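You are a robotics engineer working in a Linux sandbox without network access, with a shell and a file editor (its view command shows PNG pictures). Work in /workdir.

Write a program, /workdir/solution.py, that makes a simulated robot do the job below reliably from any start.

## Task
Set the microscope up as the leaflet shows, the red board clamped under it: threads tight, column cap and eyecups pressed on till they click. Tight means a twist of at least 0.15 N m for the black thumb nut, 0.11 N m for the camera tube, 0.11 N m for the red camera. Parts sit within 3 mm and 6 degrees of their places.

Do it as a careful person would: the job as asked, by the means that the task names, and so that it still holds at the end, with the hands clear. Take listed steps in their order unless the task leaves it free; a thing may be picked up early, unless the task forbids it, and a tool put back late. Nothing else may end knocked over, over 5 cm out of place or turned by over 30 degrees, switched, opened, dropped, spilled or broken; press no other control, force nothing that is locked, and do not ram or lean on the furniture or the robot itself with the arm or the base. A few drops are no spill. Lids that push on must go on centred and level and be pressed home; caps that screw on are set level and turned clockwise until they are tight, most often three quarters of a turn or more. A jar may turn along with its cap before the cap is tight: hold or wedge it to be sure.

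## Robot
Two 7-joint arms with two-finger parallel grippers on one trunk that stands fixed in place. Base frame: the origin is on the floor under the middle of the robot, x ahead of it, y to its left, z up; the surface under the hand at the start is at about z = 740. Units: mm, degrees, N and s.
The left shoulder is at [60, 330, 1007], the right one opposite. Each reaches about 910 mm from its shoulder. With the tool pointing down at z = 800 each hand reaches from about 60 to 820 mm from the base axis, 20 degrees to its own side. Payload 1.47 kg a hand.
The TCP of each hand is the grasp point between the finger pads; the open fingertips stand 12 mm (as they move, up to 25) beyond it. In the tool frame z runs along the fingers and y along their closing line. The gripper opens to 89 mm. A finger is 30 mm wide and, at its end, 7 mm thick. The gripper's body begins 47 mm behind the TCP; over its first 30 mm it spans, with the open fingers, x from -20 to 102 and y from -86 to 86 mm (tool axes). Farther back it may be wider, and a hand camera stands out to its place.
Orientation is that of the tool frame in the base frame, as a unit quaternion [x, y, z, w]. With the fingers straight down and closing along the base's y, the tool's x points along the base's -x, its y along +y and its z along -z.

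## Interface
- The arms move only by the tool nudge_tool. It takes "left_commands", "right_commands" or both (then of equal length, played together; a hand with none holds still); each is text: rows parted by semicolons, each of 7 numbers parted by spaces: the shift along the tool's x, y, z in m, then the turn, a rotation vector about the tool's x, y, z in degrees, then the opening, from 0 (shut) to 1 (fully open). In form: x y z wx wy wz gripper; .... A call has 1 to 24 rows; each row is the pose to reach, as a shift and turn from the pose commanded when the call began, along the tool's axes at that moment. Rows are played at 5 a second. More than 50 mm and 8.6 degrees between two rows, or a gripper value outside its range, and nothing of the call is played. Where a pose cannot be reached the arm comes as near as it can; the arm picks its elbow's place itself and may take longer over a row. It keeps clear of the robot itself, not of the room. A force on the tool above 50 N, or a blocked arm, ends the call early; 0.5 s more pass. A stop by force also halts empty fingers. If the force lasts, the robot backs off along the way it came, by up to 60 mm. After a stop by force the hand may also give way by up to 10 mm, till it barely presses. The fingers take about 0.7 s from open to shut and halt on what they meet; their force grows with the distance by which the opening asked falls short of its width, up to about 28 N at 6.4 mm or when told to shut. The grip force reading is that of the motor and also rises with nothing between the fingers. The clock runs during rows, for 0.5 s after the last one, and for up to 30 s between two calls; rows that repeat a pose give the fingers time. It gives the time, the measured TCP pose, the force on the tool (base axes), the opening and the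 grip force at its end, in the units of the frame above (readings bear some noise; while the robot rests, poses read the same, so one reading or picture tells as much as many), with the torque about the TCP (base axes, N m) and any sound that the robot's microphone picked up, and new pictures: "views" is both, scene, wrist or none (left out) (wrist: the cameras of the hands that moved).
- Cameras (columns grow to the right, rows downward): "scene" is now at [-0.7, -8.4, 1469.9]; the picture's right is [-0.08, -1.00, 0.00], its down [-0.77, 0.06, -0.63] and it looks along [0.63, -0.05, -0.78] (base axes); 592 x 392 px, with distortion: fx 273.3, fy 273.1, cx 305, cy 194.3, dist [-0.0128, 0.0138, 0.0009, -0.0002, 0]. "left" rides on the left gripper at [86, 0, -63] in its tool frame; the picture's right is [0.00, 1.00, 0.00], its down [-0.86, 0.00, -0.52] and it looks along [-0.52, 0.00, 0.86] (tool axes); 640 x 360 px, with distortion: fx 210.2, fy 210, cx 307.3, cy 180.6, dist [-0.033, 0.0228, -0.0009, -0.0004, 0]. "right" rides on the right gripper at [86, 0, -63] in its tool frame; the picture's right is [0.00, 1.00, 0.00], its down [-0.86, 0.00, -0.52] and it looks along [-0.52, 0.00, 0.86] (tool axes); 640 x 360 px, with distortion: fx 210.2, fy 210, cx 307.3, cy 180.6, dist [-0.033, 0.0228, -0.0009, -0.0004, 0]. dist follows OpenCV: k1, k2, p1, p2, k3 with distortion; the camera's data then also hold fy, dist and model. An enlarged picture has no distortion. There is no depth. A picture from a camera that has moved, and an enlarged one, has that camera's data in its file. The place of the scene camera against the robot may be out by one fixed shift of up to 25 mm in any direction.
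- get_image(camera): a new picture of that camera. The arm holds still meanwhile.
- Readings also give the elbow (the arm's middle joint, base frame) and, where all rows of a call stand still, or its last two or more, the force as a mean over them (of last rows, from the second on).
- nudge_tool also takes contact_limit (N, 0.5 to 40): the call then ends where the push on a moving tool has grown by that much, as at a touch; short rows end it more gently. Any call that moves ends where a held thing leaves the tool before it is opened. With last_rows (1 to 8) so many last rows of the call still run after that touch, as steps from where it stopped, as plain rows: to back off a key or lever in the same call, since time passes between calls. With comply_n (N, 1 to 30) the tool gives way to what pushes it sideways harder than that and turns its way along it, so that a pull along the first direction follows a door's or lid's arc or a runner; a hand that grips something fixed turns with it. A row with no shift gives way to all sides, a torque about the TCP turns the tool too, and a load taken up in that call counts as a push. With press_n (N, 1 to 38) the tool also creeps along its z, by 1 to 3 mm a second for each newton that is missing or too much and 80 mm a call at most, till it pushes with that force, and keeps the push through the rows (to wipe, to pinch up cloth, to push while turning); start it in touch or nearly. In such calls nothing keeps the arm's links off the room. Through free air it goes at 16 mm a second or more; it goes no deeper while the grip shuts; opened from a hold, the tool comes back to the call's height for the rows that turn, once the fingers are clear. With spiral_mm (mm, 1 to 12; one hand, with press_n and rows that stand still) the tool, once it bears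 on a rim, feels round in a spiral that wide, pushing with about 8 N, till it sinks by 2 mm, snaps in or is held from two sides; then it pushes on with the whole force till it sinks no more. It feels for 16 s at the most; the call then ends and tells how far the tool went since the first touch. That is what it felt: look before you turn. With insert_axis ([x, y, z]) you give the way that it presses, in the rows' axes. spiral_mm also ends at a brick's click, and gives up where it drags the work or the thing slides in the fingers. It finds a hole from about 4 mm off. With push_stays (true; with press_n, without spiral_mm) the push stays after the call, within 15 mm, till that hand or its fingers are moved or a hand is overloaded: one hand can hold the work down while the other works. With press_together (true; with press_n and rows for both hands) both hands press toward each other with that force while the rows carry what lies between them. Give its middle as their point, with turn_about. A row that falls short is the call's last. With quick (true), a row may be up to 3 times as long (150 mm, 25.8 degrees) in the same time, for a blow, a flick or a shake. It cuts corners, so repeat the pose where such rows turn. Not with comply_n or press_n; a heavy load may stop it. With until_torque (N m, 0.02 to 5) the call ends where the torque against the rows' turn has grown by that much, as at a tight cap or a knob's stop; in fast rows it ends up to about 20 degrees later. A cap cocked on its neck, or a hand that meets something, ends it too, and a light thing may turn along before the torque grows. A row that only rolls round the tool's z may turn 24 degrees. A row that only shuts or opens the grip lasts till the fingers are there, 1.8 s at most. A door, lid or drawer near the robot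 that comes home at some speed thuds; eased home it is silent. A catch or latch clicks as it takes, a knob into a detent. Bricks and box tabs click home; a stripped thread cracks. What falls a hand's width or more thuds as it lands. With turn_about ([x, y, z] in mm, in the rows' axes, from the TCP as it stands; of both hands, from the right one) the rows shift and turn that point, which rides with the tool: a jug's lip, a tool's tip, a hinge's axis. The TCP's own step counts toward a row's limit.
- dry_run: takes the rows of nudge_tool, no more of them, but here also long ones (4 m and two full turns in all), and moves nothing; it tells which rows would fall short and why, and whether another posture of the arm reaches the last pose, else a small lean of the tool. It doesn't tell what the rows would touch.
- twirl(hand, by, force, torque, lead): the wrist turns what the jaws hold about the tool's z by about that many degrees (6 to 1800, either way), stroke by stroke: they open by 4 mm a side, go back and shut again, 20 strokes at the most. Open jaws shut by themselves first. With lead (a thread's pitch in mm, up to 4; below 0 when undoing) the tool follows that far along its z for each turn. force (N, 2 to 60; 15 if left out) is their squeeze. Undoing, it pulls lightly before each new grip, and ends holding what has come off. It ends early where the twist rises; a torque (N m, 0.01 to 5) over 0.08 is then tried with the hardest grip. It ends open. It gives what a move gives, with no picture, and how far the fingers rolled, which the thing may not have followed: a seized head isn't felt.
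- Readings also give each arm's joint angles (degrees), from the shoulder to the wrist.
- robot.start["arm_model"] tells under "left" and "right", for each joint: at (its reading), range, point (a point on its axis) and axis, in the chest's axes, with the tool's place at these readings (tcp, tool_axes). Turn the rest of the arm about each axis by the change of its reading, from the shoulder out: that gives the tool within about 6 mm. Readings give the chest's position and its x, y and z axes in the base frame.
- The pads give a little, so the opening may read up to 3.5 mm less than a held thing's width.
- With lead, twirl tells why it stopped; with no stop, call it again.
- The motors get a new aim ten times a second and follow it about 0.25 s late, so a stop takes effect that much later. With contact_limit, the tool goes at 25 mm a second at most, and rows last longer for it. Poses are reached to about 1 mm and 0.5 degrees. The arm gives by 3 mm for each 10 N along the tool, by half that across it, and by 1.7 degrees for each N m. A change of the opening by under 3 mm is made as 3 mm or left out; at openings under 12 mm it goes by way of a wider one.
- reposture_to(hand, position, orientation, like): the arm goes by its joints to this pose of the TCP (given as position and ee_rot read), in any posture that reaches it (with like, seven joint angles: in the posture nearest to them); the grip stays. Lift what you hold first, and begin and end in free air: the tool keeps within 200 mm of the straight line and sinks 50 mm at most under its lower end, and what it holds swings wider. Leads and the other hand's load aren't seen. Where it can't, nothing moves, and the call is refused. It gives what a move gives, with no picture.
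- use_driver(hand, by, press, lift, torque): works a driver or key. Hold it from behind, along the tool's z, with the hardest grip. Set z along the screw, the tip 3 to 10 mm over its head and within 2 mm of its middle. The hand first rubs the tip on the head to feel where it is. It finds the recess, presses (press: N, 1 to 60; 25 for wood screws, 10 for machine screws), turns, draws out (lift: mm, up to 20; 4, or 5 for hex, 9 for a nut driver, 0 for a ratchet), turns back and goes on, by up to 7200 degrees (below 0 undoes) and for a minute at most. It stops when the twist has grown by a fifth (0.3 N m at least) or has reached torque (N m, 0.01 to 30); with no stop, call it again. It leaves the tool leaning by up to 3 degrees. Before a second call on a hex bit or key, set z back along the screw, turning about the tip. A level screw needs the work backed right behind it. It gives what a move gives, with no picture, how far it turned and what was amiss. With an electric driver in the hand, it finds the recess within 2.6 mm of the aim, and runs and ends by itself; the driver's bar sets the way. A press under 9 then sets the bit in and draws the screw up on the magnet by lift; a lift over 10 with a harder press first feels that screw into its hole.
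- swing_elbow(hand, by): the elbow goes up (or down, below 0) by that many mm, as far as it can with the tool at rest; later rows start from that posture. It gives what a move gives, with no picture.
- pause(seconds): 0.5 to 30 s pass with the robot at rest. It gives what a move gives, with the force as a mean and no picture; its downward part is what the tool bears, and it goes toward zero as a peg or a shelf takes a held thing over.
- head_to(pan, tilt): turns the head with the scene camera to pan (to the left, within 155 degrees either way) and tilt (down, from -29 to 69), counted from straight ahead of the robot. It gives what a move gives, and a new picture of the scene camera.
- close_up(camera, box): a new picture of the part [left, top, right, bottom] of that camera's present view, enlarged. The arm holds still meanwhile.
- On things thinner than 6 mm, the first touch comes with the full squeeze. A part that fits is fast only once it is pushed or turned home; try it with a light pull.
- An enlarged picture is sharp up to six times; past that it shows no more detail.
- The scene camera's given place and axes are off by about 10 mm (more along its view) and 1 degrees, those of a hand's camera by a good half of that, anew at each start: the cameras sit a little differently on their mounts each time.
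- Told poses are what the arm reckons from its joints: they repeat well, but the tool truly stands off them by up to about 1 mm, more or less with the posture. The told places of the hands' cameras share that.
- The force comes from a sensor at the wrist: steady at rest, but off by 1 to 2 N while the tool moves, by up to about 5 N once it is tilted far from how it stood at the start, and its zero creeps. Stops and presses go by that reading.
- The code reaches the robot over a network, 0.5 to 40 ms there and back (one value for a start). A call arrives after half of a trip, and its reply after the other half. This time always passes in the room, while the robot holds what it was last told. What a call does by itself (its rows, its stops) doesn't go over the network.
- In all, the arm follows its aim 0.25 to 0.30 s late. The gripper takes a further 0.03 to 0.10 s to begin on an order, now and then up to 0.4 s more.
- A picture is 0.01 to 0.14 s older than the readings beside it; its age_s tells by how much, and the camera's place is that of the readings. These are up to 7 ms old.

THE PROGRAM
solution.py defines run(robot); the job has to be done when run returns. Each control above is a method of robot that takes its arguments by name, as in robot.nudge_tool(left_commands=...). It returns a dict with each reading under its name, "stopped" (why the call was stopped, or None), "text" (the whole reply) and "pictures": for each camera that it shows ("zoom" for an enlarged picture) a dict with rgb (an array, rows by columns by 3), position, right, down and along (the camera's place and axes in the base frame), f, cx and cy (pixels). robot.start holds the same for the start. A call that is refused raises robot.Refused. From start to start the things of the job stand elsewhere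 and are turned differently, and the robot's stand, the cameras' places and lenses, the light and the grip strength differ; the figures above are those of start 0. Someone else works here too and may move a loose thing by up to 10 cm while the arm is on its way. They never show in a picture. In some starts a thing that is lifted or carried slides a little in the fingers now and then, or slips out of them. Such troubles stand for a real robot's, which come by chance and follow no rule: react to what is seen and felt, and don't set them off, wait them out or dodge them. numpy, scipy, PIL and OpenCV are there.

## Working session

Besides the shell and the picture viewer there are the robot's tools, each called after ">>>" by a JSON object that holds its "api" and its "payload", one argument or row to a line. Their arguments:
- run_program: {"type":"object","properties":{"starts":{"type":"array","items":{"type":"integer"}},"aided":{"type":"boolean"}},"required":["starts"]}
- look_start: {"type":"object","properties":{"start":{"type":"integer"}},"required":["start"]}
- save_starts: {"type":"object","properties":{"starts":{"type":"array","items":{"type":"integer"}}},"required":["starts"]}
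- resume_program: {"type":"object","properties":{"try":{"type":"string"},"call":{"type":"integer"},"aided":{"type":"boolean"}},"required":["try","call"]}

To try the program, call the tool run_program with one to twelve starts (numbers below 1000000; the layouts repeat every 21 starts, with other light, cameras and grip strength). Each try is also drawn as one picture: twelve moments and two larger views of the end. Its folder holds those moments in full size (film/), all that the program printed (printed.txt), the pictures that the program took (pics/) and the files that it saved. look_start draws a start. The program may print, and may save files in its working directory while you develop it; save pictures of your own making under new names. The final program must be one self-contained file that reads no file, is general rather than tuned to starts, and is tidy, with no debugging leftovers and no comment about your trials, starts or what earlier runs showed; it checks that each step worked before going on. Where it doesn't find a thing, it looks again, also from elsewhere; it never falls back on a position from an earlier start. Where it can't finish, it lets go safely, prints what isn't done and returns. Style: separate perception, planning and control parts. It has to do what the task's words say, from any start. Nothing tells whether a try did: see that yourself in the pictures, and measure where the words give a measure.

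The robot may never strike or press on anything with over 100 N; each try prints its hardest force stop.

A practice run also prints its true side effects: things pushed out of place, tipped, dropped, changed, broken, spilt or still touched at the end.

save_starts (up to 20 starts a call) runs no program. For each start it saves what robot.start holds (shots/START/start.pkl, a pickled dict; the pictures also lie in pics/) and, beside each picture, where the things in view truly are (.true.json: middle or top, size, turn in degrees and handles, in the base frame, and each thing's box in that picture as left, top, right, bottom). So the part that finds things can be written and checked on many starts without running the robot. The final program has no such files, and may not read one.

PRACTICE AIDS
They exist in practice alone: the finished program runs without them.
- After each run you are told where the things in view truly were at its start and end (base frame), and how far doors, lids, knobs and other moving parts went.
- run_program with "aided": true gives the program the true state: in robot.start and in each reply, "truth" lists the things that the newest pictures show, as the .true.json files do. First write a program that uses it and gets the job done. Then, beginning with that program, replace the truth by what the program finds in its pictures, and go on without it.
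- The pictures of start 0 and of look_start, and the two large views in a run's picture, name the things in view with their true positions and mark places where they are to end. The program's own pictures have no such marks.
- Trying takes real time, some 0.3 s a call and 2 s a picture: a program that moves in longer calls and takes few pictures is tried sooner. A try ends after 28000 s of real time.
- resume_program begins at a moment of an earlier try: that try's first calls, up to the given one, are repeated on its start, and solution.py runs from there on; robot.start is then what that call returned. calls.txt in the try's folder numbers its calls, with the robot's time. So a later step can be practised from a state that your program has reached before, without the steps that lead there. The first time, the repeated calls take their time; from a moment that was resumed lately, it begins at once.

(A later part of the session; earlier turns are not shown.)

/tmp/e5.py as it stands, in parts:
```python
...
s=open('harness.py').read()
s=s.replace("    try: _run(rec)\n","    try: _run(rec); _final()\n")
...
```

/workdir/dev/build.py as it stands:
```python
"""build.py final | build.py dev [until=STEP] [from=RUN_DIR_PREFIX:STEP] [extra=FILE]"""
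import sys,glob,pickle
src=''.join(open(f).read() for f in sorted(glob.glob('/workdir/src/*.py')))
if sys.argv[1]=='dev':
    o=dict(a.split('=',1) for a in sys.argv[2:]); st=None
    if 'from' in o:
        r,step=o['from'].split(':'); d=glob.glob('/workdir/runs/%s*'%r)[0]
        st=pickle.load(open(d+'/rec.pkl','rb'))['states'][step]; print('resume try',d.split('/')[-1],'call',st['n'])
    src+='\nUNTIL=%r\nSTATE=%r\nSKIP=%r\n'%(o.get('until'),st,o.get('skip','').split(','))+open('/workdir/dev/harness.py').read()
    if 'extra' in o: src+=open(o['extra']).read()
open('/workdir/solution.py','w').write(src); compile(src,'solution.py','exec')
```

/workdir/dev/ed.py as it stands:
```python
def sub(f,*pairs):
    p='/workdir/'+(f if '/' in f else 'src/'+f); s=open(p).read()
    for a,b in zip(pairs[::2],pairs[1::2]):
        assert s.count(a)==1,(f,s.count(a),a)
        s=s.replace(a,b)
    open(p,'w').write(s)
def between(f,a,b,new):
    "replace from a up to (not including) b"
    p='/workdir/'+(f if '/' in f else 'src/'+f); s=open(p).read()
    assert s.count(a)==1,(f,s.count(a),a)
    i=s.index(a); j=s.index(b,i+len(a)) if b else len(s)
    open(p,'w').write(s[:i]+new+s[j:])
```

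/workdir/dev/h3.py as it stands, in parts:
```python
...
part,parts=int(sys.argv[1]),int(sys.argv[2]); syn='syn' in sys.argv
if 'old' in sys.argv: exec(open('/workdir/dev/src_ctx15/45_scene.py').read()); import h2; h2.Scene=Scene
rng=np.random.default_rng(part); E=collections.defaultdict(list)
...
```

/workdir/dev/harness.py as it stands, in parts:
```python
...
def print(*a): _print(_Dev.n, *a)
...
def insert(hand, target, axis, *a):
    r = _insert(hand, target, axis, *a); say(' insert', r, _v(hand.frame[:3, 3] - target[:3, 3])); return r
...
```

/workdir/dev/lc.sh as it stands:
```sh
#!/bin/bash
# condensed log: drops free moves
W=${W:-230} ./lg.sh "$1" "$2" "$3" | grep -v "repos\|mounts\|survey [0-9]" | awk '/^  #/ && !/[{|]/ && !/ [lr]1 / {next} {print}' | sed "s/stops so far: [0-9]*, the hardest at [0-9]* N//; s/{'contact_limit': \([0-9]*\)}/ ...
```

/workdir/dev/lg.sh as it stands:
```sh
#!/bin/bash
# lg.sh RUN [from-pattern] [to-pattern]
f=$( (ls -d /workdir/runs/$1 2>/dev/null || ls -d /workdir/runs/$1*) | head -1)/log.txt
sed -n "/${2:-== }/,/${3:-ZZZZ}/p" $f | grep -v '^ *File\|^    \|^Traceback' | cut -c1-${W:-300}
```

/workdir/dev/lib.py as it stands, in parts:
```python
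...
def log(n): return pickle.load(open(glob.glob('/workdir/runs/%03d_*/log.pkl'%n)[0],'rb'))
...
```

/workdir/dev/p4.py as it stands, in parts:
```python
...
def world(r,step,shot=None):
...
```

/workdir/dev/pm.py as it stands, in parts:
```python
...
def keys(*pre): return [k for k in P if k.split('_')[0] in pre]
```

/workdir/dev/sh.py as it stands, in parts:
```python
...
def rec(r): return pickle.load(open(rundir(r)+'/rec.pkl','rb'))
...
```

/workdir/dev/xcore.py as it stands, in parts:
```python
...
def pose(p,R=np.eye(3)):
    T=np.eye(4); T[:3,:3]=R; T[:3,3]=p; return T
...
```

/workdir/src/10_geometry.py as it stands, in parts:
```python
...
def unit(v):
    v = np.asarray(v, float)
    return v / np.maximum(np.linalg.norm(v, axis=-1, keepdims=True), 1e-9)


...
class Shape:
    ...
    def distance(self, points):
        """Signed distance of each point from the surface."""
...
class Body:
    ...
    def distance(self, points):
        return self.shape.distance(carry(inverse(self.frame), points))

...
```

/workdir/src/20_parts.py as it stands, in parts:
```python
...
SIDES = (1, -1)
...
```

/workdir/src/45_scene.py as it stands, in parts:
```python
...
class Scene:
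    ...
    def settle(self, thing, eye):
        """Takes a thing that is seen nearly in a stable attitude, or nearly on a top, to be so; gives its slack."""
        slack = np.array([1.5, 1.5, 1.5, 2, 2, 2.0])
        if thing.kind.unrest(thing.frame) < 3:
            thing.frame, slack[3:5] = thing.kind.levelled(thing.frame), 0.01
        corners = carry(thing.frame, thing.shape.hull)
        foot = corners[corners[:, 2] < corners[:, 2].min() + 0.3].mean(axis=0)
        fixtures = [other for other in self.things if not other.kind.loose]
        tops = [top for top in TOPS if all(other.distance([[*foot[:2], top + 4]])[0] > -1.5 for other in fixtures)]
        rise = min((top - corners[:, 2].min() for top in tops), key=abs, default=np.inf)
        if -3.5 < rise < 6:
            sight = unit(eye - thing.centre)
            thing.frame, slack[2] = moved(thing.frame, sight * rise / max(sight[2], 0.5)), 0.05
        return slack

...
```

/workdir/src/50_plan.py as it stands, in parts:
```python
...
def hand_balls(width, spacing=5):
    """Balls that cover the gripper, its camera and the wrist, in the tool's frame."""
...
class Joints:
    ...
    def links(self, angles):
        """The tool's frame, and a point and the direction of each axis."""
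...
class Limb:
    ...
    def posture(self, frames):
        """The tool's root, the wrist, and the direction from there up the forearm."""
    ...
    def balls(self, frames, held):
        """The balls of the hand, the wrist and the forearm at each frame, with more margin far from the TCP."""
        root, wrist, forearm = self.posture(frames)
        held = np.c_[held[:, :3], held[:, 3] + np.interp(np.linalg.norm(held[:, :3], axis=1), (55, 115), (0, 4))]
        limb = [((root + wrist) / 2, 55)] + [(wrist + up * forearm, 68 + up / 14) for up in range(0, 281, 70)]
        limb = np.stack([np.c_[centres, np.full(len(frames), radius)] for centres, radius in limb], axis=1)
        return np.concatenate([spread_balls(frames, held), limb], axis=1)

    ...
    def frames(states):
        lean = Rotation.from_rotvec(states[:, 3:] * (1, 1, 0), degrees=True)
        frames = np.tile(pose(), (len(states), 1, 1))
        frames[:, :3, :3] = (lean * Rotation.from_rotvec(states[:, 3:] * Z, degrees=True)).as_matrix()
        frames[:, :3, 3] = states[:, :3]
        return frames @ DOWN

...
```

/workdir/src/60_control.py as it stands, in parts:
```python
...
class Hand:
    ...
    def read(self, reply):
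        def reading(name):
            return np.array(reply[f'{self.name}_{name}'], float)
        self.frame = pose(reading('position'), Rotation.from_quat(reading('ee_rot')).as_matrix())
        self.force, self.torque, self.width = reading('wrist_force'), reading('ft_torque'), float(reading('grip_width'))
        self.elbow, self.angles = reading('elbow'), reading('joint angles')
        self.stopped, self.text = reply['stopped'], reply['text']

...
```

```bash
cd /workdir/dev; cat sh.py | head -50; grep -n "#72[3-6] " ../runs/032_start73/log.txt | cut -c1-700; grep -l "leant" ../runs/0{29,31,32}*/log.txt; grep -h "leant" ../runs/0{2,3}*/log.txt | cut -c1-260 | head -20
```

```text
"""sh.py RUN shot... [raw] [gN] : overlays of logged fits"""
from lib import *
from PIL import Image
def rundir(r): return '/workdir/runs/'+r if glob.glob('/workdir/runs/'+r) else sorted(glob.glob('/workdir/runs/%s*'%r))[0]
def rec(r): return pickle.load(open(rundir(r)+'/rec.pkl','rb'))
def zooms(r): return sorted(glob.glob(rundir(r)+'/pics/*_zoom.png'),key=lambda f:int(f.split('/')[-1].split('_')[0]))
def view_of_shot(r,R,s):
    Zs=zooms(r); n=sum(x[0]=='close_up' for x in R['replies'])
    p=dict(s['meta'][0]); p['rgb']=np.array(Image.open(Zs[len(Zs)-n+s['index']]).convert('RGB'))
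    c=Camera(p,pose()); c.offset=np.zeros(3); c.mount[:]=s['mount']; return View(p,c,s['meta'][1])
if __name__=='__main__':
    r=sys.argv[1]; R=rec(r); ims=[]; g=1.3
    if 'rp' in sys.argv: R['shots']=pickle.load(open('/tmp/shots.pkl','rb'))
    for a in sys.argv[2:]:
        if a[0]=='g': g=float(a[1:])
    for a in sys.argv[2:]:
        if not a[0].isdigit(): continue
        s=R['shots'][int(a.rstrip('r'))]; v=view_of_shot(r,R,s); T=[Thing(KINDS[n],f) for n,f in s['things']]; O=[Thing(KINDS[n],f) for n,f in s['others']]
        im=overlay(v,[] if a[-1]=='r' else T,others=O,gain=g); cv2.putText(im,'%s %s #%d'%(a,s['tag'],s['n']),(4,14),0,.5,(255,255,0),1); ims.append(im)
    mont(ims,min(len(ims),3 if len(ims)!=4 else 2))
568:  #723 t1389 nudge r8 p(642.7 -402.6 809.5) F(-0.3 -0.9 -0.1) T(0.10 -0.02 0.00) w29.4 g28 {'contact_limit': 18} 
569:  #724 t1395 nudge r19 p(462.9 24.5 812.2) F(-0.1 -0.7 -0.3) T(0.07 0.00 0.01) w29.4 g28  the right forearm leant on something, up to 13 N | stops so far: 1 | stopped in row 19 (right hand): the arm was blocked (forearm on something outside); the commanded pose is now the measured one
571:  #725 t1402 nudge r23 p(642.4 -402.7 808.3) F(-0.4 -0.5 -0.3) T(0.05 -0.05 0.02) w29.4 g28  stops so far: 1
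../runs/032_start73/log.txt
  #481 t937 nudge r14 p(663.3 -269.5 775.9) F(0.6 1.3 0.3) T(-0.22 0.09 0.06) w29.2 g28 {'contact_limit': 5} the right forearm leant on something, up to 54 N | hardest press of base, trunk or arm so far: 54 N | stops so far: 1 | stopped in row 14 (right hand):
  #482 t938 nudge r1 p(664.1 -270.1 775.9) F(0.6 1.5 0.9) T(-0.22 0.08 0.05) w43.2 g0  the right forearm leant on something, up to 7 N | hardest press of base, trunk or arm so far: 54 N | stops so far: 1
  #1013 t1924 nudge l12 p(482.1 -170.6 790.5) F(-1.0 -0.4 -0.4) T(0.04 -0.13 0.03) w37.4 g0 {'contact_limit': 6} the left forearm leant on something, up to 10 N
  #1014 t1925 nudge l1 p(482.5 -171.0 789.6) F(-0.9 -0.3 -0.4) T(0.05 -0.13 0.03) w24.1 g28  the left forearm leant on something, up to 7 N
  #724 t1395 nudge r19 p(462.9 24.5 812.2) F(-0.1 -0.7 -0.3) T(0.07 0.00 0.01) w29.4 g28  the right forearm leant on something, up to 13 N | stops so far: 1 | stopped in row 19 (right hand): the arm was blocked (forearm on something outside); the commanded pos
```

```bash
cd /workdir/dev; export OMP_NUM_THREADS=1 OPENBLAS_NUM_THREADS=1; cat > /tmp/a1.py <<'E'
import sys; sys.path.insert(0,'/workdir/dev')
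from sh import *
R=rec('032_start73')
print(R.keys(), len(R['replies']), list(R['states'].keys())[:30])
for i in (722,723,724):
    name,args,rep=R['replies'][i][:3] if len(R['replies'][i])>2 else (R['replies'][i][0],None,R['replies'][i][1])
    print(i,name,{k:v for k,v in rep.items() if k.startswith('right') and ('pos' in k or 'elbow' in k or 'joint' in k or 'rot' in k)})
print(type(R['states']['tube']))
E
python3 /tmp/a1.py; cat p4.py; sed -n 1,80p harness.py
```

```text
dict_keys(['start', 'replies', 'states', 'shots', 'resumed']) 989 ['holder', 'board', 'left clamp', 'right clamp', 'left nut', 'right nut', 'left nut2', 'sleeve', 'arm', 'cap', 'zoom', 'head', 'left eyepiece', 'right eyepiece', 'left eyecup', 'right eyecup', 'tube', 'camera', 'left lamp', 'right lamp']
722 nudge_tool {'right_position': [642.7, -402.6, 809.5], 'right_ee_rot': [0.677, 0.736, 0.001, -0.001], 'right_joint angles': [-52.5, 51.6, 59.2, 95.4, -49.0, 62.6, -73.2], 'right_elbow': [245.9, -498.1, 1168.2], "right joints allow a turn about the tool's z of": [310.0, -110.0]}
723 nudge_tool {'right_position': [462.9, 24.5, 812.2], 'right_ee_rot': [0.865, 0.502, -0.006, 0.004], 'right_joint angles': [-8.8, 41.2, 58.0, 108.6, -42.8, 56.0, 9.1], 'right_elbow': [278.0, -318.9, 1209.0], "right joints allow a turn about the tool's z of": [190.0, -200.0]}
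724 nudge_tool {'right_position': [642.4, -402.7, 808.3], 'right_ee_rot': [0.677, 0.736, 0.001, -0.001], 'right_joint angles': [-54.4, 54.6, 62.9, 95.1, -53.0, 65.0, -71.3], 'right_elbow': [244.9, -507.9, 1156.9], "right joints allow a turn about the tool's z of": [310.0, -110.0]}
<class 'dict'>
"""p4.py RUN STEP [shot]: replays the planning of a step with the scene of a state or of a survey shot"""
from sh import *
import lib, collections
def world(r,step,shot=None):
    R=rec(r); st=R['states'][step]; sc=Scene(); sc.outline=np.array(st['outline'])
    sc.things=[Thing(KINDS[n],np.array(f)) for n,f in st['things']]; sc.placed={k:sc.things[i] for k,i in st['placed'].items()}
    if shot is not None:
        s=R['shots'][shot]; T=[Thing(KINDS[n],f) for n,f in s['things']+s['others']]
        sc.placed={k:min((t for t in T if t.kind is p.kind),key=lambda t:np.linalg.norm(t.centre-p.centre)) for k,p in sc.placed.items()}; sc.things=T
    for t in sc.things: t.frame=frame_of(twist_of(t.frame))
    S=R['start']; limbs=[Limb(n,Joints(S['arm_model'][n],S['chest position'])) for n in ('left','right')]
    return sc,Planner(limbs,sc),[s for s in STEPS if s.name==step][0]
def desc(l):
    def v(x):
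        s=l.limb.state(x.tool); return '(%d,%d,%d l%d r%d o%d)'%(*x.frame[:3,3],np.hypot(*s[3:5]),l.limb.roll(x.tool)[1],x.opening)
    return '%s w%d g%d/%.1f %s>%s'%(l.limb.name,l.grasp.width,angle_between(l.grasp.tool[:3,2],-Z),l.grasp.cost,v(l.pick),v(l.put))
def trace(verbose=True):
    why=[]; ow=lib.find_way; oc=Limb.copes; op=Planner.passable; orr=RouteSearch.route
    def fw(*a):
        r=ow(*a); why.append('way' if r is not None else 'NOWAY'); return r
    def cp(s,frames,bodies):
        r=oc(s,frames,bodies)
        if not r:
            A,P=(np.array(t) for t in zip(*s.joints.follow(frames))); sp=np.minimum(A-s.joints.low,s.joints.high-A); i,j=np.unravel_index(sp.argmin(),sp.shape)
            fa=np.insert(np.linspace(P[:,4],P[:,3],7,axis=1),3,55,axis=2)
            why.append('spare %.0f j%d=%.0f @%.0f%% j6min %.0f clear %.0f room %.0f'%(sp.min(),j+1,A[i,j],100*i/len(A),A[:,5].min(),clearance(fa,bodies,30).min(),clearance(fa,s.UNSEEN_ROOM,30).min()))
        return r
    def ps(s,leg,b):
        why.clear(); t=time.time(); r=op(s,leg,b)
        if verbose: print('   ','ok ' if r else 'BAD',desc(leg),' '.join(why),'%.1fs'%(time.time()-t),flush=True)
        return r
    def rt(s,*a):
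        t=time.time(); print('  route',s.kind.name,len(s.stations),'stations; holds at source',np.isfinite(s.costs[0]).sum(),'goal',np.isfinite(s.costs[1]).sum(),flush=True); r=orr(s,*a); print('  ->%.1f'%r[0],r[1] and desc(r[1]),'visits',len(s.visits),'left at source',np.isfinite(s.costs[0]).sum(),'%.0fs'%(time.time()-t),flush=True); return r
    lib.find_way=fw; Limb.copes=cp; Planner.passable=ps; RouteSearch.route=rt
if __name__=='__main__':
    sc,P,step=world(sys.argv[1],sys.argv[2],int(sys.argv[3]) if len(sys.argv)>3 else None); trace()
    for t in P.things_for(step)[:1]:
        print(t.kind.name,t.centre,'tilt',angle_between(t.frame[:3,2],Z),'near',[(o.kind.name,o.centre.round()) for o in sc.others(t) if o.distance([t.centre])[0]<110])
        P.first_leg(t,step,sc.others(t))


# ---------------- development harness (not part of the final program) ----------------
import pickle as _pk, base64 as _b64, time as _tm, traceback as _tb, zlib as _z
np.set_printoptions(precision=1, suppress=True, linewidth=200)
class _Dev:
    limit = 6600; n = 0; replies = []; states = {}; shots = []; f = None; t0 = _tm.time(); job = None; npic = 0; quiet = False; hush = False
def say(*a):
    if _Dev.f: _print(*a, file=_Dev.f, flush=True)
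def _v(a, k=1): return '(' + ' '.join('%.*f' % (k, x) for x in a) + ')'
class _Rec:
    def __init__(s, robot): s.robot = robot; s.start = robot.start; s.Refused = robot.Refused
    def __getattr__(s, name):
        def call(**k):
            _Dev.n += 1
            try: r = getattr(s.robot, name)(**k)
            except s.Refused as e:
                _Dev.replies.append((name, k, str(e))); say('  #%d REFUSED' % _Dev.n, name, e); raise
            q = dict(r); q['pictures'] = {c: {a: b for a, b in p.items() if a != 'rgb'} for c, p in r.get('pictures', {}).items()}
            _Dev.replies.append((name, k, q))
            if name == 'close_up':
                _Dev.npic += 1; r['pictures']['zoom']['index'] = _Dev.npic - 1
            h = k.get('hand') or ('left' if 'left_commands' in k else 'right' if 'right_commands' in k else None)
            if h and h + '_position' in r and not _Dev.hush:
                extra = [l for l in r['text'].split('\n') if l and not l.startswith(('left_', 'right_', 'time', 'chest', 'head pan')) and 'joints allow' not in l and ('hardest press' not in l or l != getattr(_Dev, 'hard', '') and not setattr(_Dev, 'hard', l))]
                opts = {a: b for a, b in k.items() if not a.endswith('commands') and a not in ('hand', 'position', 'orientation', 'like', 'insert_axis')}
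                say('  #%d t%.0f %s %s%s p%s F%s T%s w%.1f g%.0f %s %s' % (_Dev.n, r['time'], name[:5], h[0], k.get(h + '_commands', '').count(';') + 1, _v(r[h + '_position']), _v(r[h + '_wrist_force']), _v(r[h + '_ft_torque'], 2), r[h + '_grip_width'], r[h + '_grip_force'], opts or '', ' | '.join(extra).replace('the force on the tool changed by as much as was asked; the commanded pose now lies on the row\'s line, as far along as the tool got', 'TOUCH')[:400]))
            return r
        return call
def _state(job):
    sc = job.scene
    return dict(n=_Dev.n, npic=_Dev.npic, things=[(t.kind.name, t.frame.tolist()) for t in sc.things], placed={k: sc.things.index(t) for k, t in sc.placed.items()}, outline=sc.outline.tolist(),
                hands=[dict(mount=h.camera.mount.tolist(), colour=h.camera.table_colour.tolist(), aim=h.aim.tolist(), opening=h.opening, offset=h.camera.offset.tolist(), focal=h.camera.focal, middle=h.camera.middle.tolist()) for h in job.hands.values()], surveys=job.surveys)
def _restore(job, st):
    sc = job.scene; sc.things = [Thing(KINDS[n], np.array(f)) for n, f in st['things']]; sc.placed = {k: sc.things[i] for k, i in st['placed'].items()}; sc.outline = np.array(st['outline'])
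    for h, d in zip(job.hands.values(), st['hands']):
        h.camera.mount[:] = d['mount']; h.camera.table_colour = np.array(d['colour']); h.aim = np.array(d['aim']); h.opening = d['opening']; h.camera.offset = np.array(d['offset']); h.camera.focal = d['focal']; h.camera.middle = np.array(d['middle'])
    _Dev.n = st['n']; job.surveys = st.get('surveys', 1)
_vinit = View.__init__
def _vi(s, picture, *a):
    _vinit(s, picture, *a); s.index = picture.get('index'); s.meta = ({**{k: v for k, v in picture.items() if k != 'rgb'}, 'position': s.told[:3, 3]}, a[1])
View.__init__ = _vi
_fit = fit_edges
def fit_edges(*a, **k):
    _Dev.q = _fit(*a, **k); _Dev.qs.append(_Dev.q); return _Dev.q
_Dev.qs = []
def _shot(tag, views, things, prior=None):
    for v in views: _Dev.shots.append(dict(tag=tag, n=_Dev.n, index=v.index, meta=v.meta, mount=v.mount.copy(), colour=v.camera.table_colour, prior=prior, things=[(t.kind.name, t.frame.copy()) for t in things], others=[(t.kind.name, t.frame.copy()) for t in _Dev.job.scene.others(*things)]))
def _wrap(cls, name):
    def deco(f):
        if not hasattr(cls, name): return
        old = getattr(cls, name)
        def new(*a, **k):
            _Dev.qs = []; return f(old, *a, **k)
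        setattr(cls, name, new)
    return deco
def _qs(): return 'q' + _v(_Dev.qs[-9:], 2)
@_wrap(Scene, 'refit')
def _(old, s, thing, views):
    f = thing.frame.copy(); r = old(s, thing, views); _shot('lie ' + thing.kind.name, views[-1:], [thing], (f, len(views)))
    say(' refit', thing.kind.name, r, _v(thing.centre), 'tilt %.1f' % angle_between(thing.frame[:3, 2], Z), 'd', _v(thing.centre - carry(f, thing.shape.centre)), 'a%.1f' % thing.kind.apart(f, thing.frame)[1], _qs(), 'shot', len(_Dev.shots) - 1); return r
@_wrap(Scene, 'refit_held')
def _(old, s, thing, view):
    f = thing.frame.copy(); r = old(s, thing, view); _shot('held ' + thing.kind.name, [view], [thing], f)
    say(' held', r, _v(twist_of(inverse(view.tool) @ thing.frame @ inverse(f) @ view.tool)), _qs(), 'shot', len(_Dev.shots) - 1); return r
@_wrap(Scene, 'refit_stand')
def _(old, s, views):
    r = old(s, views); _shot('stand', views, list(s.placed.values()))
    say(' stand', r, 'base', _v(twist_of(s.placed['base'].frame)), _qs(), 'shot', len(_Dev.shots) - 1); return r
@_wrap(Scene, 'refit_seated')
def _(old, s, thing, views):
    f = thing.frame.copy(); _Dev.seated = []; r = old(s, thing, views); _shot('placed', views[:1], [thing], f); q, _Dev.seated = _Dev.seated, None
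    say(' placed', thing.kind.name, _v(twist_of(inverse(f) @ thing.frame)), 'q' + _v(q, 2), 'shot', len(_Dev.shots) - 1); return r
_Dev.seated = None
@_wrap(Scene, 'refit_placed')
def _(old, s, things, views, play):
    if _Dev.seated is not None:
        _Dev.seated.append(old(s, things, views, play)); return _Dev.seated[-1]
    thing = things[0]; f = thing.frame.copy(); r = old(s, things, views, play); _shot('placed', views[:1], things, f)
    say(' placed', thing.kind.name, _v(twist_of(inverse(f) @ thing.frame)), _qs(), 'shot', len(_Dev.shots) - 1); return r
```

```bash
cd /workdir/dev; export OMP_NUM_THREADS=1 OPENBLAS_NUM_THREADS=1; cat > /tmp/a2.py <<'E'
import sys; sys.path.insert(0,'/workdir/dev')
from p4 import *
import re
for run in sorted(glob.glob('/workdir/runs/0[0-3]*')):
    try: L=open(run+'/log.txt').read()
    except: continue
    if 'leant' not in L: continue
    r=run.split('/')[-1]
    try: R=rec(r)
    except Exception as e: print(r,'norec'); continue
    for i,x in enumerate(R['replies']):
        rep=x[2]
        if isinstance(rep,dict) and 'leant' in rep['text']:
            line=[l for l in rep['text'].split('\n') if 'leant' in l][0]
            side='left' if 'left' in line else 'right'
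            st=[k for k,s in R['states'].items() if s['n']<=i][-1:]
            if not st: print(r,i,line,'nostate'); continue
            try: sc,P,step=world(r,st[0].rstrip('2'))
            except Exception as e: print(r,i,line,e); continue
            limb=[l for l in P.limbs if l.name==side][0]
            ang=np.array(rep[side+'_joint angles']); tool,pts,axes=limb.joints.links(ang)
            fr=pose(rep[side+'_position'],Rotation.from_quat(rep[side+'_ee_rot']).as_matrix())
            print(r,i,line,st,'ang',ang); print('  tool',fr[:3,3],'pts',pts[3:].round().tolist())
            root,wrist,fore=limb.posture(fr[None]); print('  model root',root,'wrist',wrist,'fore',fore.round(2).tolist())
            B=limb.balls(fr[None],hand_balls(30,12))[0]
            out=[]
            for t in sc.things:
                d=t.distance(B[:,:3])-B[:,3]; j=d.argmin()
                line_=np.linspace(pts[4],pts[3],15); e=t.distance(line_); w=t.distance(np.linspace(pts[5],pts[6],5))
                if d[j]<40: out.append('%s model %.0f at ball %s; true forearm axis %.0f at %d/14; wrist link %s'%(t.kind.name,d[j],B[j].round(),e.min(),e.argmin(),w.round()))
            print('  '+'\n  '.join(out))
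E
python3 /tmp/a2.py
```

```text
018_start5 821 the right forearm leant on something, up to 59 N ['tube'] ang [-128.2   98.1   75.6  120.9  -36.4   64.   -88.5]
  tool [ 430.2 -535.3  792.2] pts [[-78.0, -588.0, 953.0], [250.0, -694.0, 886.0], [250.0, -694.0, 886.0], [361.0, -654.0, 851.0]]
  model root [[ 315.8  -731.31  889.16]] wrist [[ 284.12 -686.72  941.93]] fore [[-0.58, 0.15, 0.8]]
  tube model 33 at ball [ 426. -509.  777.    0.]; true forearm axis 310 at 0/14; wrist link [310. 282. 255. 229. 204.]
018_start5 822 the right forearm leant on something, up to 44 N ['tube'] ang [-127.7   98.    74.9  122.1  -37.3   61.6  -87.9]
  tool [ 436.9 -527.3  788.6] pts [[-76.0, -589.0, 953.0], [255.0, -684.0, 883.0], [255.0, -684.0, 883.0], [366.0, -645.0, 848.0]]
  model root [[ 320.51 -721.43  886.97]] wrist [[ 290.02 -676.29  939.97]] fore [[-0.58, 0.12, 0.8]]
  tube model 22 at ball [ 433. -501.  773.    0.]; true forearm axis 300 at 0/14; wrist link [300. 272. 245. 219. 194.]
018_start5 823 the right forearm leant on something, up to 10 N ['tube'] ang [-127.7   98.    74.9  122.1  -37.3   61.5  -87.9]
  tool [ 436.9 -527.4  788.7] pts [[-76.0, -589.0, 953.0], [255.0, -684.0, 883.0], [255.0, -684.0, 883.0], [367.0, -645.0, 849.0]]
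  model root [[ 320.51 -721.53  887.07]] wrist [[ 290.   -676.39  940.06]] fore [[-0.58, 0.12, 0.8]]
  tube model 22 at ball [ 433. -501.  773.    0.]; true forearm axis 300 at 0/14; wrist link [300. 272. 245. 219. 195.]
018_start5 859 the right forearm leant on something, up to 54 N ['tube'] ang [-127.8   98.2   75.5  120.7  -37.5   65.   -86.9]
  tool [ 428.2 -532.1  787. ] pts [[-76.0, -589.0, 952.0], [252.0, -693.0, 885.0], [252.0, -693.0, 885.0], [362.0, -651.0, 848.0]]
  model root [[ 319.34 -729.12  888.21]] wrist [[ 286.93 -684.39  940.41]] fore [[-0.58, 0.14, 0.8]]
  tube model 28 at ball [ 453. -523.  771.    0.]; true forearm axis 308 at 0/14; wrist link [308. 280. 253. 226. 201.]
018_start5 860 the right forearm leant on something, up to 37 N ['tube'] ang [-127.4   98.3   75.2  121.8  -38.3   62.4  -86.9]
  tool [ 436.5 -526.6  786.9] pts [[-74.0, -590.0, 951.0], [257.0, -685.0, 884.0], [257.0, -685.0, 884.0], [368.0, -645.0, 849.0]]
  model root [[ 323.15 -721.    888.25]] wrist [[ 292.05 -675.56  940.63]] fore [[-0.58, 0.12, 0.8]]
  tube model 22 at ball [ 432. -501.  771.    0.]; true forearm axis 299 at 0/14; wrist link [299. 271. 244. 218. 194.]
018_start5 861 the right forearm leant on something, up to 7 N ['tube'] ang [-127.4   98.3   75.1  121.8  -38.4   62.3  -87. ]
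  tool [ 436.6 -526.9  786.3] pts [[-74.0, -590.0, 951.0], [257.0, -685.0, 883.0], [257.0, -685.0, 883.0], [368.0, -645.0, 848.0]]
  model root [[ 322.88 -720.71  888.35]] wrist [[ 291.95 -675.03  940.63]] fore [[-0.58, 0.12, 0.8]]
  tube model 21 at ball [ 432. -501.  770.    0.]; true forearm axis 299 at 0/14; wrist link [299. 271. 244. 218. 193.]
018_start5 862 the right forearm leant on something, up to 6 N ['tube'] ang [-127.5   97.5   76.9  119.   -35.8   66.5  -88.8]
  tool [ 427.4 -544.8  795.9] pts [[-75.0, -591.0, 957.0], [251.0, -705.0, 894.0], [251.0, -705.0, 894.0], [361.0, -664.0, 857.0]]
  model root [[ 317.13 -741.61  896.  ]] wrist [[ 283.69 -696.72  947.41]] fore [[-0.59, 0.18, 0.79]]
  
018_start5 899 the right forearm leant on something, up to 56 N ['tube'] ang [-128.1   98.3   75.6  120.3  -36.3   64.6  -88.6]
  tool [ 429.4 -536.3  791. ] pts [[-78.0, -588.0, 952.0], [250.0, -696.0, 885.0], [250.0, -696.0, 885.0], [361.0, -656.0, 849.0]]
  model root [[ 316.12 -733.19  887.51]] wrist [[ 284.19 -688.9   940.38]] fore [[-0.58, 0.15, 0.8]]
  tube model 34 at ball [ 454. -527.  776.    0.]; true forearm axis 312 at 0/14; wrist link [312. 284. 257. 231. 206.]
018_start5 900 the right forearm leant on something, up to 37 N ['tube'] ang [-127.8   98.2   75.1  121.6  -37.    62.3  -88.1]
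  tool [ 435.8 -529.8  789.8] pts [[-76.0, -589.0, 952.0], [254.0, -687.0, 883.0], [254.0, -687.0, 883.0], [365.0, -648.0, 849.0]]
  model root [[ 319.54 -724.53  887.14]] wrist [[ 288.75 -679.64  940.17]] fore [[-0.58, 0.13, 0.8]]
  tube model 25 at ball [ 432. -504.  774.    0.]; true forearm axis 303 at 0/14; wrist link [303. 275. 248. 222. 197.]
018_start5 901 the right forearm leant on something, up to 6 N ['tube'] ang [-127.7   98.2   75.1  121.6  -37.1   62.3  -88.1]
  tool [ 435.9 -529.8  789.7] pts [[-76.0, -589.0, 952.0], [254.0, -687.0, 883.0], [254.0, -687.0, 883.0], [366.0, -648.0, 849.0]]
  model root [[ 320.35 -724.66  887.62]] wrist [[ 289.37 -679.71  940.5 ]] fore [[-0.58, 0.13, 0.8]]
  tube model 25 at ball [ 432. -504.  774.    0.]; true forearm axis 302 at 0/14; wrist link [302. 274. 247. 221. 197.]
018_start5 902 the right forearm leant on something, up to 9 N ['tube'] ang [-127.8   97.6   76.6  118.9  -34.7   66.1  -89.8]
  tool [ 427.7 -545.2  797.4] pts [[-76.0, -590.0, 956.0], [248.0, -706.0, 891.0], [248.0, -706.0, 891.0], [359.0, -665.0, 856.0]]
  model root [[ 314.91 -743.02  892.57]] wrist [[ 281.83 -698.96  944.93]] fore [[-0.59, 0.18, 0.79]]
  
018_start5 937 the right forearm leant on something, up to 42 N ['tube'] ang [-127.5   98.5   75.2  121.8  -37.4   62.3  -87.5]
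  tool [ 437.5 -525.3  790.4] pts [[-75.0, -589.0, 950.0], [256.0, -685.0, 883.0], [256.0, -685.0, 883.0], [368.0, -645.0, 849.0]]
  model root [[ 323.48 -720.94  888.55]] wrist [[ 292.18 -676.19  941.4 ]] fore [[-0.59, 0.12, 0.8]]
  tube model 22 at ball [ 433. -499.  775.    0.]; true forearm axis 299 at 0/14; wrist link [299. 272. 245. 219. 194.]
018_start5 938 the right forearm leant on something, up to 47 N ['tube'] ang [-127.2   98.5   75.1  122.3  -38.    60.6  -87.4]
  tool [ 443.  -525.   789.7] pts [[-73.0, -590.0, 950.0], [259.0, -681.0, 883.0], [259.0, -681.0, 883.0], [371.0, -643.0, 850.0]]
  model root [[ 325.45 -718.05  888.81]] wrist [[ 295.14 -672.51  941.57]] fore [[-0.59, 0.11, 0.8]]
  tube model 17 at ball [ 439. -499.  774.    0.]; true forearm axis 295 at 0/14; wrist link [295. 267. 241. 215. 191.]
018_start5 939 the right forearm leant on something, up to 6 N ['tube'] ang [-127.2   98.5   75.1  122.3  -38.    60.5  -87.5]
  tool [ 443.1 -525.1  789.7] pts [[-73.0, -590.0, 950.0], [259.0, -681.0, 883.0], [259.0, -681.0, 883.0], [371.0, -643.0, 850.0]]
  model root [[ 325.35 -718.05  888.77]] wrist [[ 295.09 -672.49  941.55]] fore [[-0.59, 0.11, 0.8]]
  tube model 17 at ball [ 439. -499.  774.    0.]; true forearm axis 295 at 0/14; wrist link [295. 267. 241. 215. 191.]
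018_start5 940 the right forearm leant on something, up to 10 N ['tube'] ang [-127.8   97.6   77.6  118.4  -34.1   67.1  -90.2]
  tool [ 427.2 -549.1  805.2] pts [[-76.0, -590.0, 957.0], [248.0, -710.0, 897.0], [248.0, -710.0, 897.0], [359.0, -669.0, 862.0]]
  model root [[ 314.61 -747.34  899.73]] wrist [[ 280.62 -703.33  951.54]] fore [[-0.6, 0.2, 0.78]]
  
018_start5 975 the right forearm leant on something, up to 47 N ['tube'] ang [-127.7   98.6   75.6  121.6  -38.    62.7  -87.2]
  tool [ 436.4 -529.   790.5] pts [[-76.0, -589.0, 950.0], [255.0, -687.0, 885.0], [255.0, -687.0, 885.0], [367.0, -648.0, 851.0]]
  model root [[ 321.45 -723.49  889.84]] wrist [[ 290.3  -678.26  942.36]] fore [[-0.59, 0.13, 0.8]]
  tube model 25 at ball [ 432. -503.  775.    0.]; true forearm axis 302 at 0/14; wrist link [302. 275. 248. 222. 197.]
018_start5 976 the right forearm leant on something, up to 37 N ['tube'] ang [-127.3   98.6   75.   122.7  -38.9   60.1  -86.8]
  tool [ 443.1 -523.9  788.5] pts [[-74.0, -590.0, 950.0], [259.0, -678.0, 883.0], [259.0, -678.0, 883.0], [372.0, -641.0, 850.0]]
  model root [[ 324.54 -715.35  889.51]] wrist [[ 294.81 -669.2   942.07]] fore [[-0.59, 0.11, 0.8]]
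  tube model 16 at ball [ 439. -498.  772.    0.]; true forearm axis 293 at 0/14; wrist link [293. 266. 239. 213. 189.]
018_start5 977 the right forearm leant on something, up to 12 N ['tube'] ang [-127.3   98.5   75.   122.8  -38.9   60.1  -86.8]
  tool [ 443.1 -524.   788.3] pts [[-74.0, -590.0, 950.0], [259.0, -678.0, 883.0], [259.0, -678.0, 883.0], [372.0, -640.0, 850.0]]
  model root [[ 325.01 -715.5   889.76]] wrist [[ 295.16 -669.3   942.21]] fore [[-0.59, 0.11, 0.8]]
  tube model 16 at ball [ 439. -498.  772.    0.]; true forearm axis 293 at 0/14; wrist link [293. 266. 239. 213. 189.]
018_start5 1015 the right forearm leant on something, up to 25 N ['tube'] ang [-128.2   98.2   75.   122.7  -37.8   61.7  -86.5]
  tool [ 435.3 -525.6  789.3] pts [[-78.0, -588.0, 952.0], [253.0, -682.0, 884.0], [253.0, -682.0, 884.0], [365.0, -643.0, 850.0]]
  model root [[ 319.26 -719.47  888.59]] wrist [[ 288.8  -674.16  941.46]] fore [[-0.58, 0.12, 0.8]]
  tube model 23 at ball [ 431. -499.  774.    0.]; true forearm axis 300 at 0/14; wrist link [300. 272. 245. 219. 194.]
018_start5 1016 the right forearm leant on something, up to 45 N ['tube'] ang [-127.7   98.3   74.7  123.5  -38.7   59.   -86.3]
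  tool [ 443.8 -523.   789.4] pts [[-76.0, -589.0, 951.0], [258.0, -675.0, 883.0], [258.0, -675.0, 883.0], [371.0, -639.0, 850.0]]
  model root [[ 322.71 -713.23  889.71]] wrist [[ 293.73 -666.92  942.54]] fore [[-0.58, 0.1, 0.8]]
  tube model 15 at ball [ 440. -497.  773.    0.]; true forearm axis 292 at 0/14; wrist link [292. 265. 238. 213. 188.]
018_start5 1017 the right forearm leant on something, up to 10 N ['tube'] ang [-127.6   98.3   74.7  123.4  -38.6   59.1  -86.4]
  tool [ 443.9 -523.3  789.5] pts [[-75.0, -589.0, 951.0], [258.0, -675.0, 883.0], [258.0, -675.0, 883.0], [371.0, -639.0, 850.0]]
  model root [[ 323.1  -713.76  889.71]] wrist [[ 293.98 -667.51  942.52]] fore [[-0.58, 0.1, 0.8]]
  tube model 16 at ball [ 441. -497.  773.    0.]; true forearm axis 292 at 0/14; wrist link [292. 265. 238. 212. 188.]
018_start5 1018 the right forearm leant on something, up to 8 N ['tube'] ang [-128.5   97.3   76.7  120.6  -35.7   64.   -88.4]
  tool [ 430.4 -544.3  800.4] pts [[-80.0, -588.0, 958.0], [247.0, -699.0, 895.0], [247.0, -699.0, 895.0], [359.0, -661.0, 860.0]]
  model root [[ 312.66 -737.46  899.08]] wrist [[ 280.82 -691.67  950.71]] fore [[-0.59, 0.17, 0.79]]
  
020_start1 norec
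028_start40 1012 the left forearm leant on something, up to 10 N ['left lamp'] ang [  14.9   56.1   50.6   84.5  -53.6   56.6 -130.9]
  tool [ 482.1 -170.6  790.5] pts [[303.0, 224.0, 1143.0], [439.0, -79.0, 1028.0], [439.0, -79.0, 1028.0], [464.0, -160.0, 939.0]]
  model root [[ 451.93 -153.86 1034.88]] wrist [[ 432.12  -80.87 1027.43]] fore [[-0.28, 0.79, 0.54]]
  base model 37 at ball [ 509. -161.  769.    0.]; true forearm axis 260 at 0/14; wrist link [260. 251. 241. 218. 196.]
  head model 37 at ball [ 432.  -81. 1027.   68.]; true forearm axis 99 at 0/14; wrist link [ 99.  97. 104. 114. 124.]
  eyecup model 33 at ball [ 413.  -25. 1065.   73.]; true forearm axis 99 at 1/14; wrist link [103. 118. 140. 162. 186.]
  eyecup model 20 at ball [ 432.  -81. 1027.   68.]; true forearm axis 81 at 0/14; wrist link [ 81.  89. 104. 123. 146.]
  eyepiece model 27 at ball [ 432.  -81. 1027.   68.]; true forearm axis 88 at 0/14; wrist link [ 88.  92. 104. 119. 139.]
  lamp model 3 at ball [ 488. -156.  766.    0.]; true forearm axis 227 at 0/14; wrist link [227. 198. 169. 140. 113.]
028_start40 1013 the left forearm leant on something, up to 7 N ['left lamp'] ang [  15.1   56.2   50.5   84.4  -53.6   56.6 -130.9]
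  tool [ 482.5 -171.   789.6] pts [[302.0, 223.0, 1142.0], [438.0, -80.0, 1028.0], [438.0, -80.0, 1028.0], [463.0, -161.0, 938.0]]
  model root [[ 452.2  -154.74 1033.99]] wrist [[ 432.39  -81.73 1026.68]] fore [[-0.28, 0.79, 0.54]]
  base model 36 at ball [ 509. -161.  768.    0.]; true forearm axis 260 at 0/14; wrist link [260. 251. 241. 217. 195.]
  tray model 40 at ball [ 487. -199.  768.    0.]; true forearm axis 319 at 0/14; wrist link [319. 290. 261. 232. 204.]
  head model 37 at ball [ 432.  -82. 1027.   68.]; true forearm axis 99 at 0/14; wrist link [ 99.  98. 105. 115. 126.]
  eyecup model 33 at ball [ 413.  -26. 1064.   73.]; true forearm axis 100 at 1/14; wrist link [104. 120. 141. 163. 188.]
  eyecup model 20 at ball [ 432.  -82. 1027.   68.]; true forearm axis 82 at 0/14; wrist link [ 82.  90. 106. 124. 147.]
  eyepiece model 27 at ball [ 432.  -82. 1027.   68.]; true forearm axis 89 at 0/14; wrist link [ 89.  93. 105. 120. 140.]
  lamp model 3 at ball [ 488. -157.  765.    0.]; true forearm axis 226 at 0/14; wrist link [226. 197. 168. 140. 113.]
032_start73 723 the right forearm leant on something, up to 13 N ['tube'] ang [ -8.8  41.2  58.  108.6 -42.8  56.    9.1]
  tool [462.9  24.5 812.2] pts [[278.0, -319.0, 1209.0], [438.0, -44.0, 1060.0], [438.0, -44.0, 1060.0], [464.0, 26.0, 962.0]]
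  model root [[ 464.47   27.69 1058.97]] wrist [[ 434.48  -42.13 1060.07]] fore [[-0.31, -0.73, 0.6]]
  eyecup model 19 at ball [ 434.  -42. 1060.   68.]; true forearm axis 83 at 0/14; wrist link [ 83.  84.  95. 113. 134.]
  eyepiece model 29 at ball [ 434.  -42. 1060.   68.]; true forearm axis 93 at 0/14; wrist link [ 93.  91.  99. 113. 130.]
  eyepiece model 22 at ball [ 464.   27. 1042.   48.]; true forearm axis 96 at 0/14; wrist link [96. 84. 81. 88. 99.]
  head model 33 at ball [ 464.   27. 1027.   48.]; true forearm axis 111 at 0/14; wrist link [111.  97.  88.  89.  96.]
  eyecup model 13 at ball [ 464.   28. 1057.   48.]; true forearm axis 87 at 0/14; wrist link [ 87.  77.  77.  88. 104.]
```

```bash
cd /workdir/dev; W=170 ./lc.sh 032_start65 "== right eyecup" "== tube" | head -16; cat p1.py | head -40
```

```text
== right eyecup  call 647  real 2008s
 plan 3.4s eyecup right w35 g0/0.5 (477,-437,746 l0 r203 o49)>(539,-71,1048 l30 r201 o42)
 refit eyecup True (477.0 -440.0 753.0) tilt 0.0 d (-0.6 -2.0 -0.0) a0.0 q(0.87 0.53 0.63 0.39 0.88) s156
 refit eyecup True (477.1 -439.5 753.0) tilt 0.0 d (0.1 0.5 -0.0) a0.0 q(0.80 0.91) s157
  #653 t1262 r12 p(476.7 -439.8 778.1) F(0.1 -1.0 -0.6) T(0.13 0.03 0.00) w48.9 g0 c6 
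  #654 t1263 r1 p(476.8 -439.8 778.2) F(0.2 -1.1 -0.2) T(0.13 0.03 0.00) w25.6 g1  
  #655 t1266 r8 p(477.3 -439.1 817.2) F(0.2 -0.6 -0.7) T(0.09 0.04 -0.01) w25.6 g2 c18 
 held False (-0.0 -0.0 0.0 -0.0 0.0 0.0) q(0.11 0.10) s158
 !! TROUBLE it is not in the fingers
  #658 t1271 r1 p(509.3 -72.1 1102.5) F(0.0 -0.6 -0.2) T(0.06 0.00 0.04) w34.0 g0  
  #659 t1274 r6 p(483.6 -71.7 1145.8) F(0.1 -0.9 -0.1) T(0.10 0.02 0.06) w34.0 g0 c15 
 stand True base (602.4 -39.0 739.9 -0.1 0.1 -0.1) q(0.42) s170
 plan 7.9s eyecup right w34 g133/7.6 (477,-371,760 l46 r73 o48)>(463,-122,763 l38 r107 o48)
 refit eyecup True (477.0 -371.1 753.0) tilt 180.0 d (-0.4 0.5 0.0) a0.0 q(0.68 0.39 0.35 0.37 0.65) s183
 refit eyecup True (476.8 -371.4 753.0) tilt 180.0 d (-0.2 -0.3 -0.0) a0.0 q(0.69 0.69) s184
  #696 t1325 r1 p(467.9 -405.1 799.8) F(0.2 -0.3 -0.1) T(0.05 0.02 0.02) w48.4 g0  
from lib import *
ST=pickle.load(open('/workdir/shots/0/start.pkl','rb'))
LIMBS=[Limb(n,Joints(ST['arm_model'][n],ST['chest position'])) for n in ('left','right')]
def desc(l):
    def v(x):
        s=l.limb.state(x.tool); return '(%d,%d l%d r%d o%d)'%(x.frame[0,3],x.frame[1,3],np.hypot(*s[3:5]),l.limb.roll(x.tool)[1],x.opening)
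    return '%s %s g%d/%.1f %s>%s'%(l.thing.kind.name,l.limb.name[0],angle_between(l.grasp.tool[:3,2],-Z),l.grasp.cost,v(l.pick),v(l.put))
def scene(s):
    sc=Scene(); sc.things=[Thing(KINDS[n],f) for n,f in pickle.load(open('det/%d.pkl'%s,'rb'))]; sc.outline=pickle.load(open('det/o%d.pkl'%s,'rb'))
    sc.placed={'base':[t for t in sc.things if t.kind.name=='base'][0]}
    for t in sc.things:
        if t.kind.loose and t.kind.name!='arm' and (t.kind.unrest(t.frame)<8 or t.kind.name=='clamp'): t.frame=t.kind.righted(t.kind.levelled(t.frame))
        if t.kind.loose: sc.settle(t,t.centre+Z)
    return sc
def sim(s,full):
    sc=scene(s); P=Planner(LIMBS,sc); o=[]; t00=time.time(); costs=[]
    old=P.route
    def route(*a,**k):
        r=old(*a,**k); costs.append(round(float(r[0]),1)); return r
    P.route=route
    for st in STEPS:
        if st.name=='arm':
            U=P.open_steps()[1:]
            for _ in range(2):
                U=[u for u in U if P.is_urgent(u)]; V=[]
                for later in U[::-1]:
                    t0=time.time(); costs.clear(); l=P.early_leg(later)
                    if l: l.thing.frame=l.put.frame
                    else: V.append(later)
                    o.append('EARLY %s %s %s %.0fs'%(later.name,l and desc(l),costs,time.time()-t0))
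                U=V
        t0=time.time(); txt=[]; costs.clear()
        for _ in range(5):
            l=P.next_leg(st)
            if not l: txt.append('NO ROUTE' if P.things_for(st) else 'MISSING'); break
            txt.append(desc(l)); l.thing.frame=l.put.frame
            if l.put.station.step: break
        th=l.thing if l else (P.things_for(st)+[Thing(KINDS[st.kind],pose())])[0]
        if th not in sc.things: sc.things.append(th)
        th.frame=sc.placed[st.parent].frame@st.seat; sc.placed[st.name]=th
```

```bash
cd /workdir/dev; export OMP_NUM_THREADS=1 OPENBLAS_NUM_THREADS=1; cp -r ../src src_ctx16; tail -n +41 p1.py; head -20 lib.py
(python3 p1.py $(seq 0 19) > /tmp/p1_before.txt 2>&1 &) ; sleep 8
cat > /tmp/e1.py <<'E'
from ed import *
sub('45_scene.py',"other.distance([[*foot[:2], top + 4]])","other.distance([[*foot[:2], top + 3]])","if -3.5 < rise < 6:","if -3.5 < rise < 9:")
sub('50_plan.py',"""        limb = [((root + wrist) / 2, 55)] + [(wrist + up * forearm, 68 + up / 14) for up in range(0, 281, 70)]
""","""        hinge = unit(np.cross(wrist - root, frames[:, :3, 2]))
        limb = [((root + wrist) / 2, 55), *((wrist + 46 * side * hinge, 48) for side in SIDES)]
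        limb += [(wrist + up * forearm, 68 + up / 14) for up in range(0, 281, 70)]
""")
E
PYTHONPATH=. python3 /tmp/e1.py; timeout 560 python3 p1.py $(seq 0 19) > /tmp/p1_after.txt 2>&1; wc /tmp/p1_*.txt
```

```text
        if st.press and l:
            f=P.pressing_frame(l.limb,th,st.press,l.put.tool); txt[-1]+=' press '+('NONE' if f is None else '%d'%angle_between(f[:3,2],-th.frame[:3,2]))
        if full or not l or len(txt)>1 or costs[0]>9 or 'NONE' in txt[-1]: o.append('%s: %s %s %.0fs'%(st.name,' | '.join(txt),costs,time.time()-t0))
    n=[len(list(P.survey_frames(l,k))) for k in range(3) for l in LIMBS]
    print(s,sc.placed['base'].frame[:2,3].round(),n,'%.0fs'%(time.time()-t00),'\n   '+'\n   '.join(o),flush=True)
if __name__=='__main__':
    for s in map(int,sys.argv[1:]): sim(s,len(sys.argv)==2)
import glob,sys,pickle,time,json
sys.path.insert(0,'/workdir/dev')
def load_src(ns,upto='99'):
    for f in sorted(glob.glob('/workdir/src/*.py')):
        if f.split('/')[-1][:2]<=upto: exec(compile(open(f).read(),f,'exec'),ns)
load_src(globals())
from mont import mont
np.set_printoptions(precision=2,suppress=True,linewidth=170)
def log(n): return pickle.load(open(glob.glob('/workdir/runs/%03d_*/log.pkl'%n)[0],'rb'))
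def overlay(view,bodies,k=1,crop=None,others=(),flip=True,gain=1.0):
    im=cv2.resize((255*(view.rgb/255.)**(1/gain)).astype(np.uint8),None,fx=k,fy=k,interpolation=cv2.INTER_CUBIC); al=[]
    for b in bodies:
        i,l,t,_,_=visible_edges(b,view,[o for o in list(bodies)+list(others) if o is not b])
        if not len(l): continue
        P=carry(b.frame,l); uv=view.project(P); al.append(uv)
        d=t@b.frame[:3,:3].T*b.shape.spacing*.2
        for a,c in zip(view.project(P-d),view.project(P+d)):
            cv2.line(im,tuple(np.round(((a+.5)*k-.5)*16).astype(int).tolist()),tuple(np.round(((c+.5)*k-.5)*16).astype(int).tolist()),(0,255,0),1,cv2.LINE_AA,4)
    if crop and al:
        uv=np.vstack(al); c=(uv.min(0)+uv.max(0))/2*k; h=max((uv.max(0)-uv.min(0)).max()*k/2*1.12,20)
   60   965  5454 /tmp/p1_after.txt
   59   950  5365 /tmp/p1_before.txt
  119  1915 10819 total
```

```bash
cd /workdir/dev; export OMP_NUM_THREADS=1 OPENBLAS_NUM_THREADS=1; n=$(grep -c '^[0-9]' /tmp/p1_after.txt); echo $n; timeout 570 python3 p1.py $(seq $n 19) >> /tmp/p1_after.txt 2>&1; grep -c '^[0-9]' /tmp/p1_after.txt /tmp/p1_before.txt;  diff <(sed 's/ [0-9]*s *$//' /tmp/p1_before.txt) <(sed 's/ [0-9]*s *$//' /tmp/p1_after.txt) | cut -c1-200 | head -50
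```

```text
11
/tmp/p1_after.txt:20
/tmp/p1_before.txt:20
22,23c22,24
<    EARLY tube tube r g105/3.5 (742,-362 l15 r-1 o43)>(455,-57 l15 r100 o43) [23.3]
<    tube: tube r g42/4.4 (455,-57 l47 r69 o43)>(465,25 l42 r91 o43) | tube r g7/0.3 (465,25 l8 r223 o43)>(617,-89 l7 r156 o36) [inf, 17.2, 1.0]
---
>    EARLY left lamp lamp r g0/0.7 (702,-450 l0 r173 o38)>(459,-75 l0 r32 o38) [9.4]
>    EARLY tube tube r g104/3.5 (742,-362 l15 r178 o43)>(464,255 l15 r143 o43) [25.4]
>    tube: tube l g42/4.0 (464,255 l47 r70 o43)>(465,25 l42 r71 o43) | tube r g7/0.3 (465,25 l8 r175 o43)>(617,-89 l7 r156 o36) [inf, 13.6, 1.0]
32c33
<    EARLY left lamp lamp r g0/0.7 (675,-180 l0 r198 o38)>(459,75 l0 r45 o38) [8.1]
---
>    EARLY left lamp lamp r g0/0.7 (675,-180 l0 r198 o38)>(459,75 l0 r45 o38) [8.2]
65c66
<    EARLY left lamp lamp r g34/6.7 (801,-182 l35 r120 o20)>(462,144 l34 r242 o20) [16.5]
---
>    EARLY left lamp lamp r g27/1.8 (801,-182 l28 r157 o38)>(465,144 l27 r239 o38) [15.6]
77c78
<    tube: tube r g89/3.5 (490,-480 l0 r248 o43)>(455,57 l0 r165 o43) | tube l g42/4.0 (455,57 l47 r69 o43)>(490,425 l42 r237 o43) | tube l g7/0.3 (490,425 l7 r30 o43)>(616,60 l8 r207 o36) [inf, 23.0,
---
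>    tube: tube r g89/3.8 (490,-480 l0 r249 o43)>(455,57 l0 r164 o43) | tube l g42/4.0 (455,57 l47 r69 o43)>(490,425 l42 r237 o43) | tube l g7/0.3 (490,425 l7 r30 o43)>(616,60 l8 r207 o36) [inf, 23.1,
81c82
<    EARLY left lamp lamp r g7/0.3 (662,-244 l7 r71 o38)>(484,-125 l7 r27 o38) [9.1]
---
>    EARLY left lamp lamp r g7/0.3 (662,-244 l7 r251 o38)>(459,-127 l7 r176 o38) [9.2]
100c101
<    EARLY left lamp lamp r g21/1.2 (804,-149 l22 r154 o38)>(465,294 l21 r142 o38) [17.2]
---
>    EARLY left lamp lamp r g21/0.9 (804,-149 l22 r154 o38)>(465,294 l21 r142 o38) [14.2]
```

```bash
cd /workdir/dev; grep -c "NO ROUTE\|NONE\|None" /tmp/p1_before.txt /tmp/p1_after.txt; grep "NO ROUTE\|NONE\|None" /tmp/p1_after.txt | cut -c1-150; python3 build.py dev
```

```text
/tmp/p1_before.txt:2
/tmp/p1_after.txt:2
   EARLY tube None [inf] 13s
   EARLY tube None [inf] 13s
```

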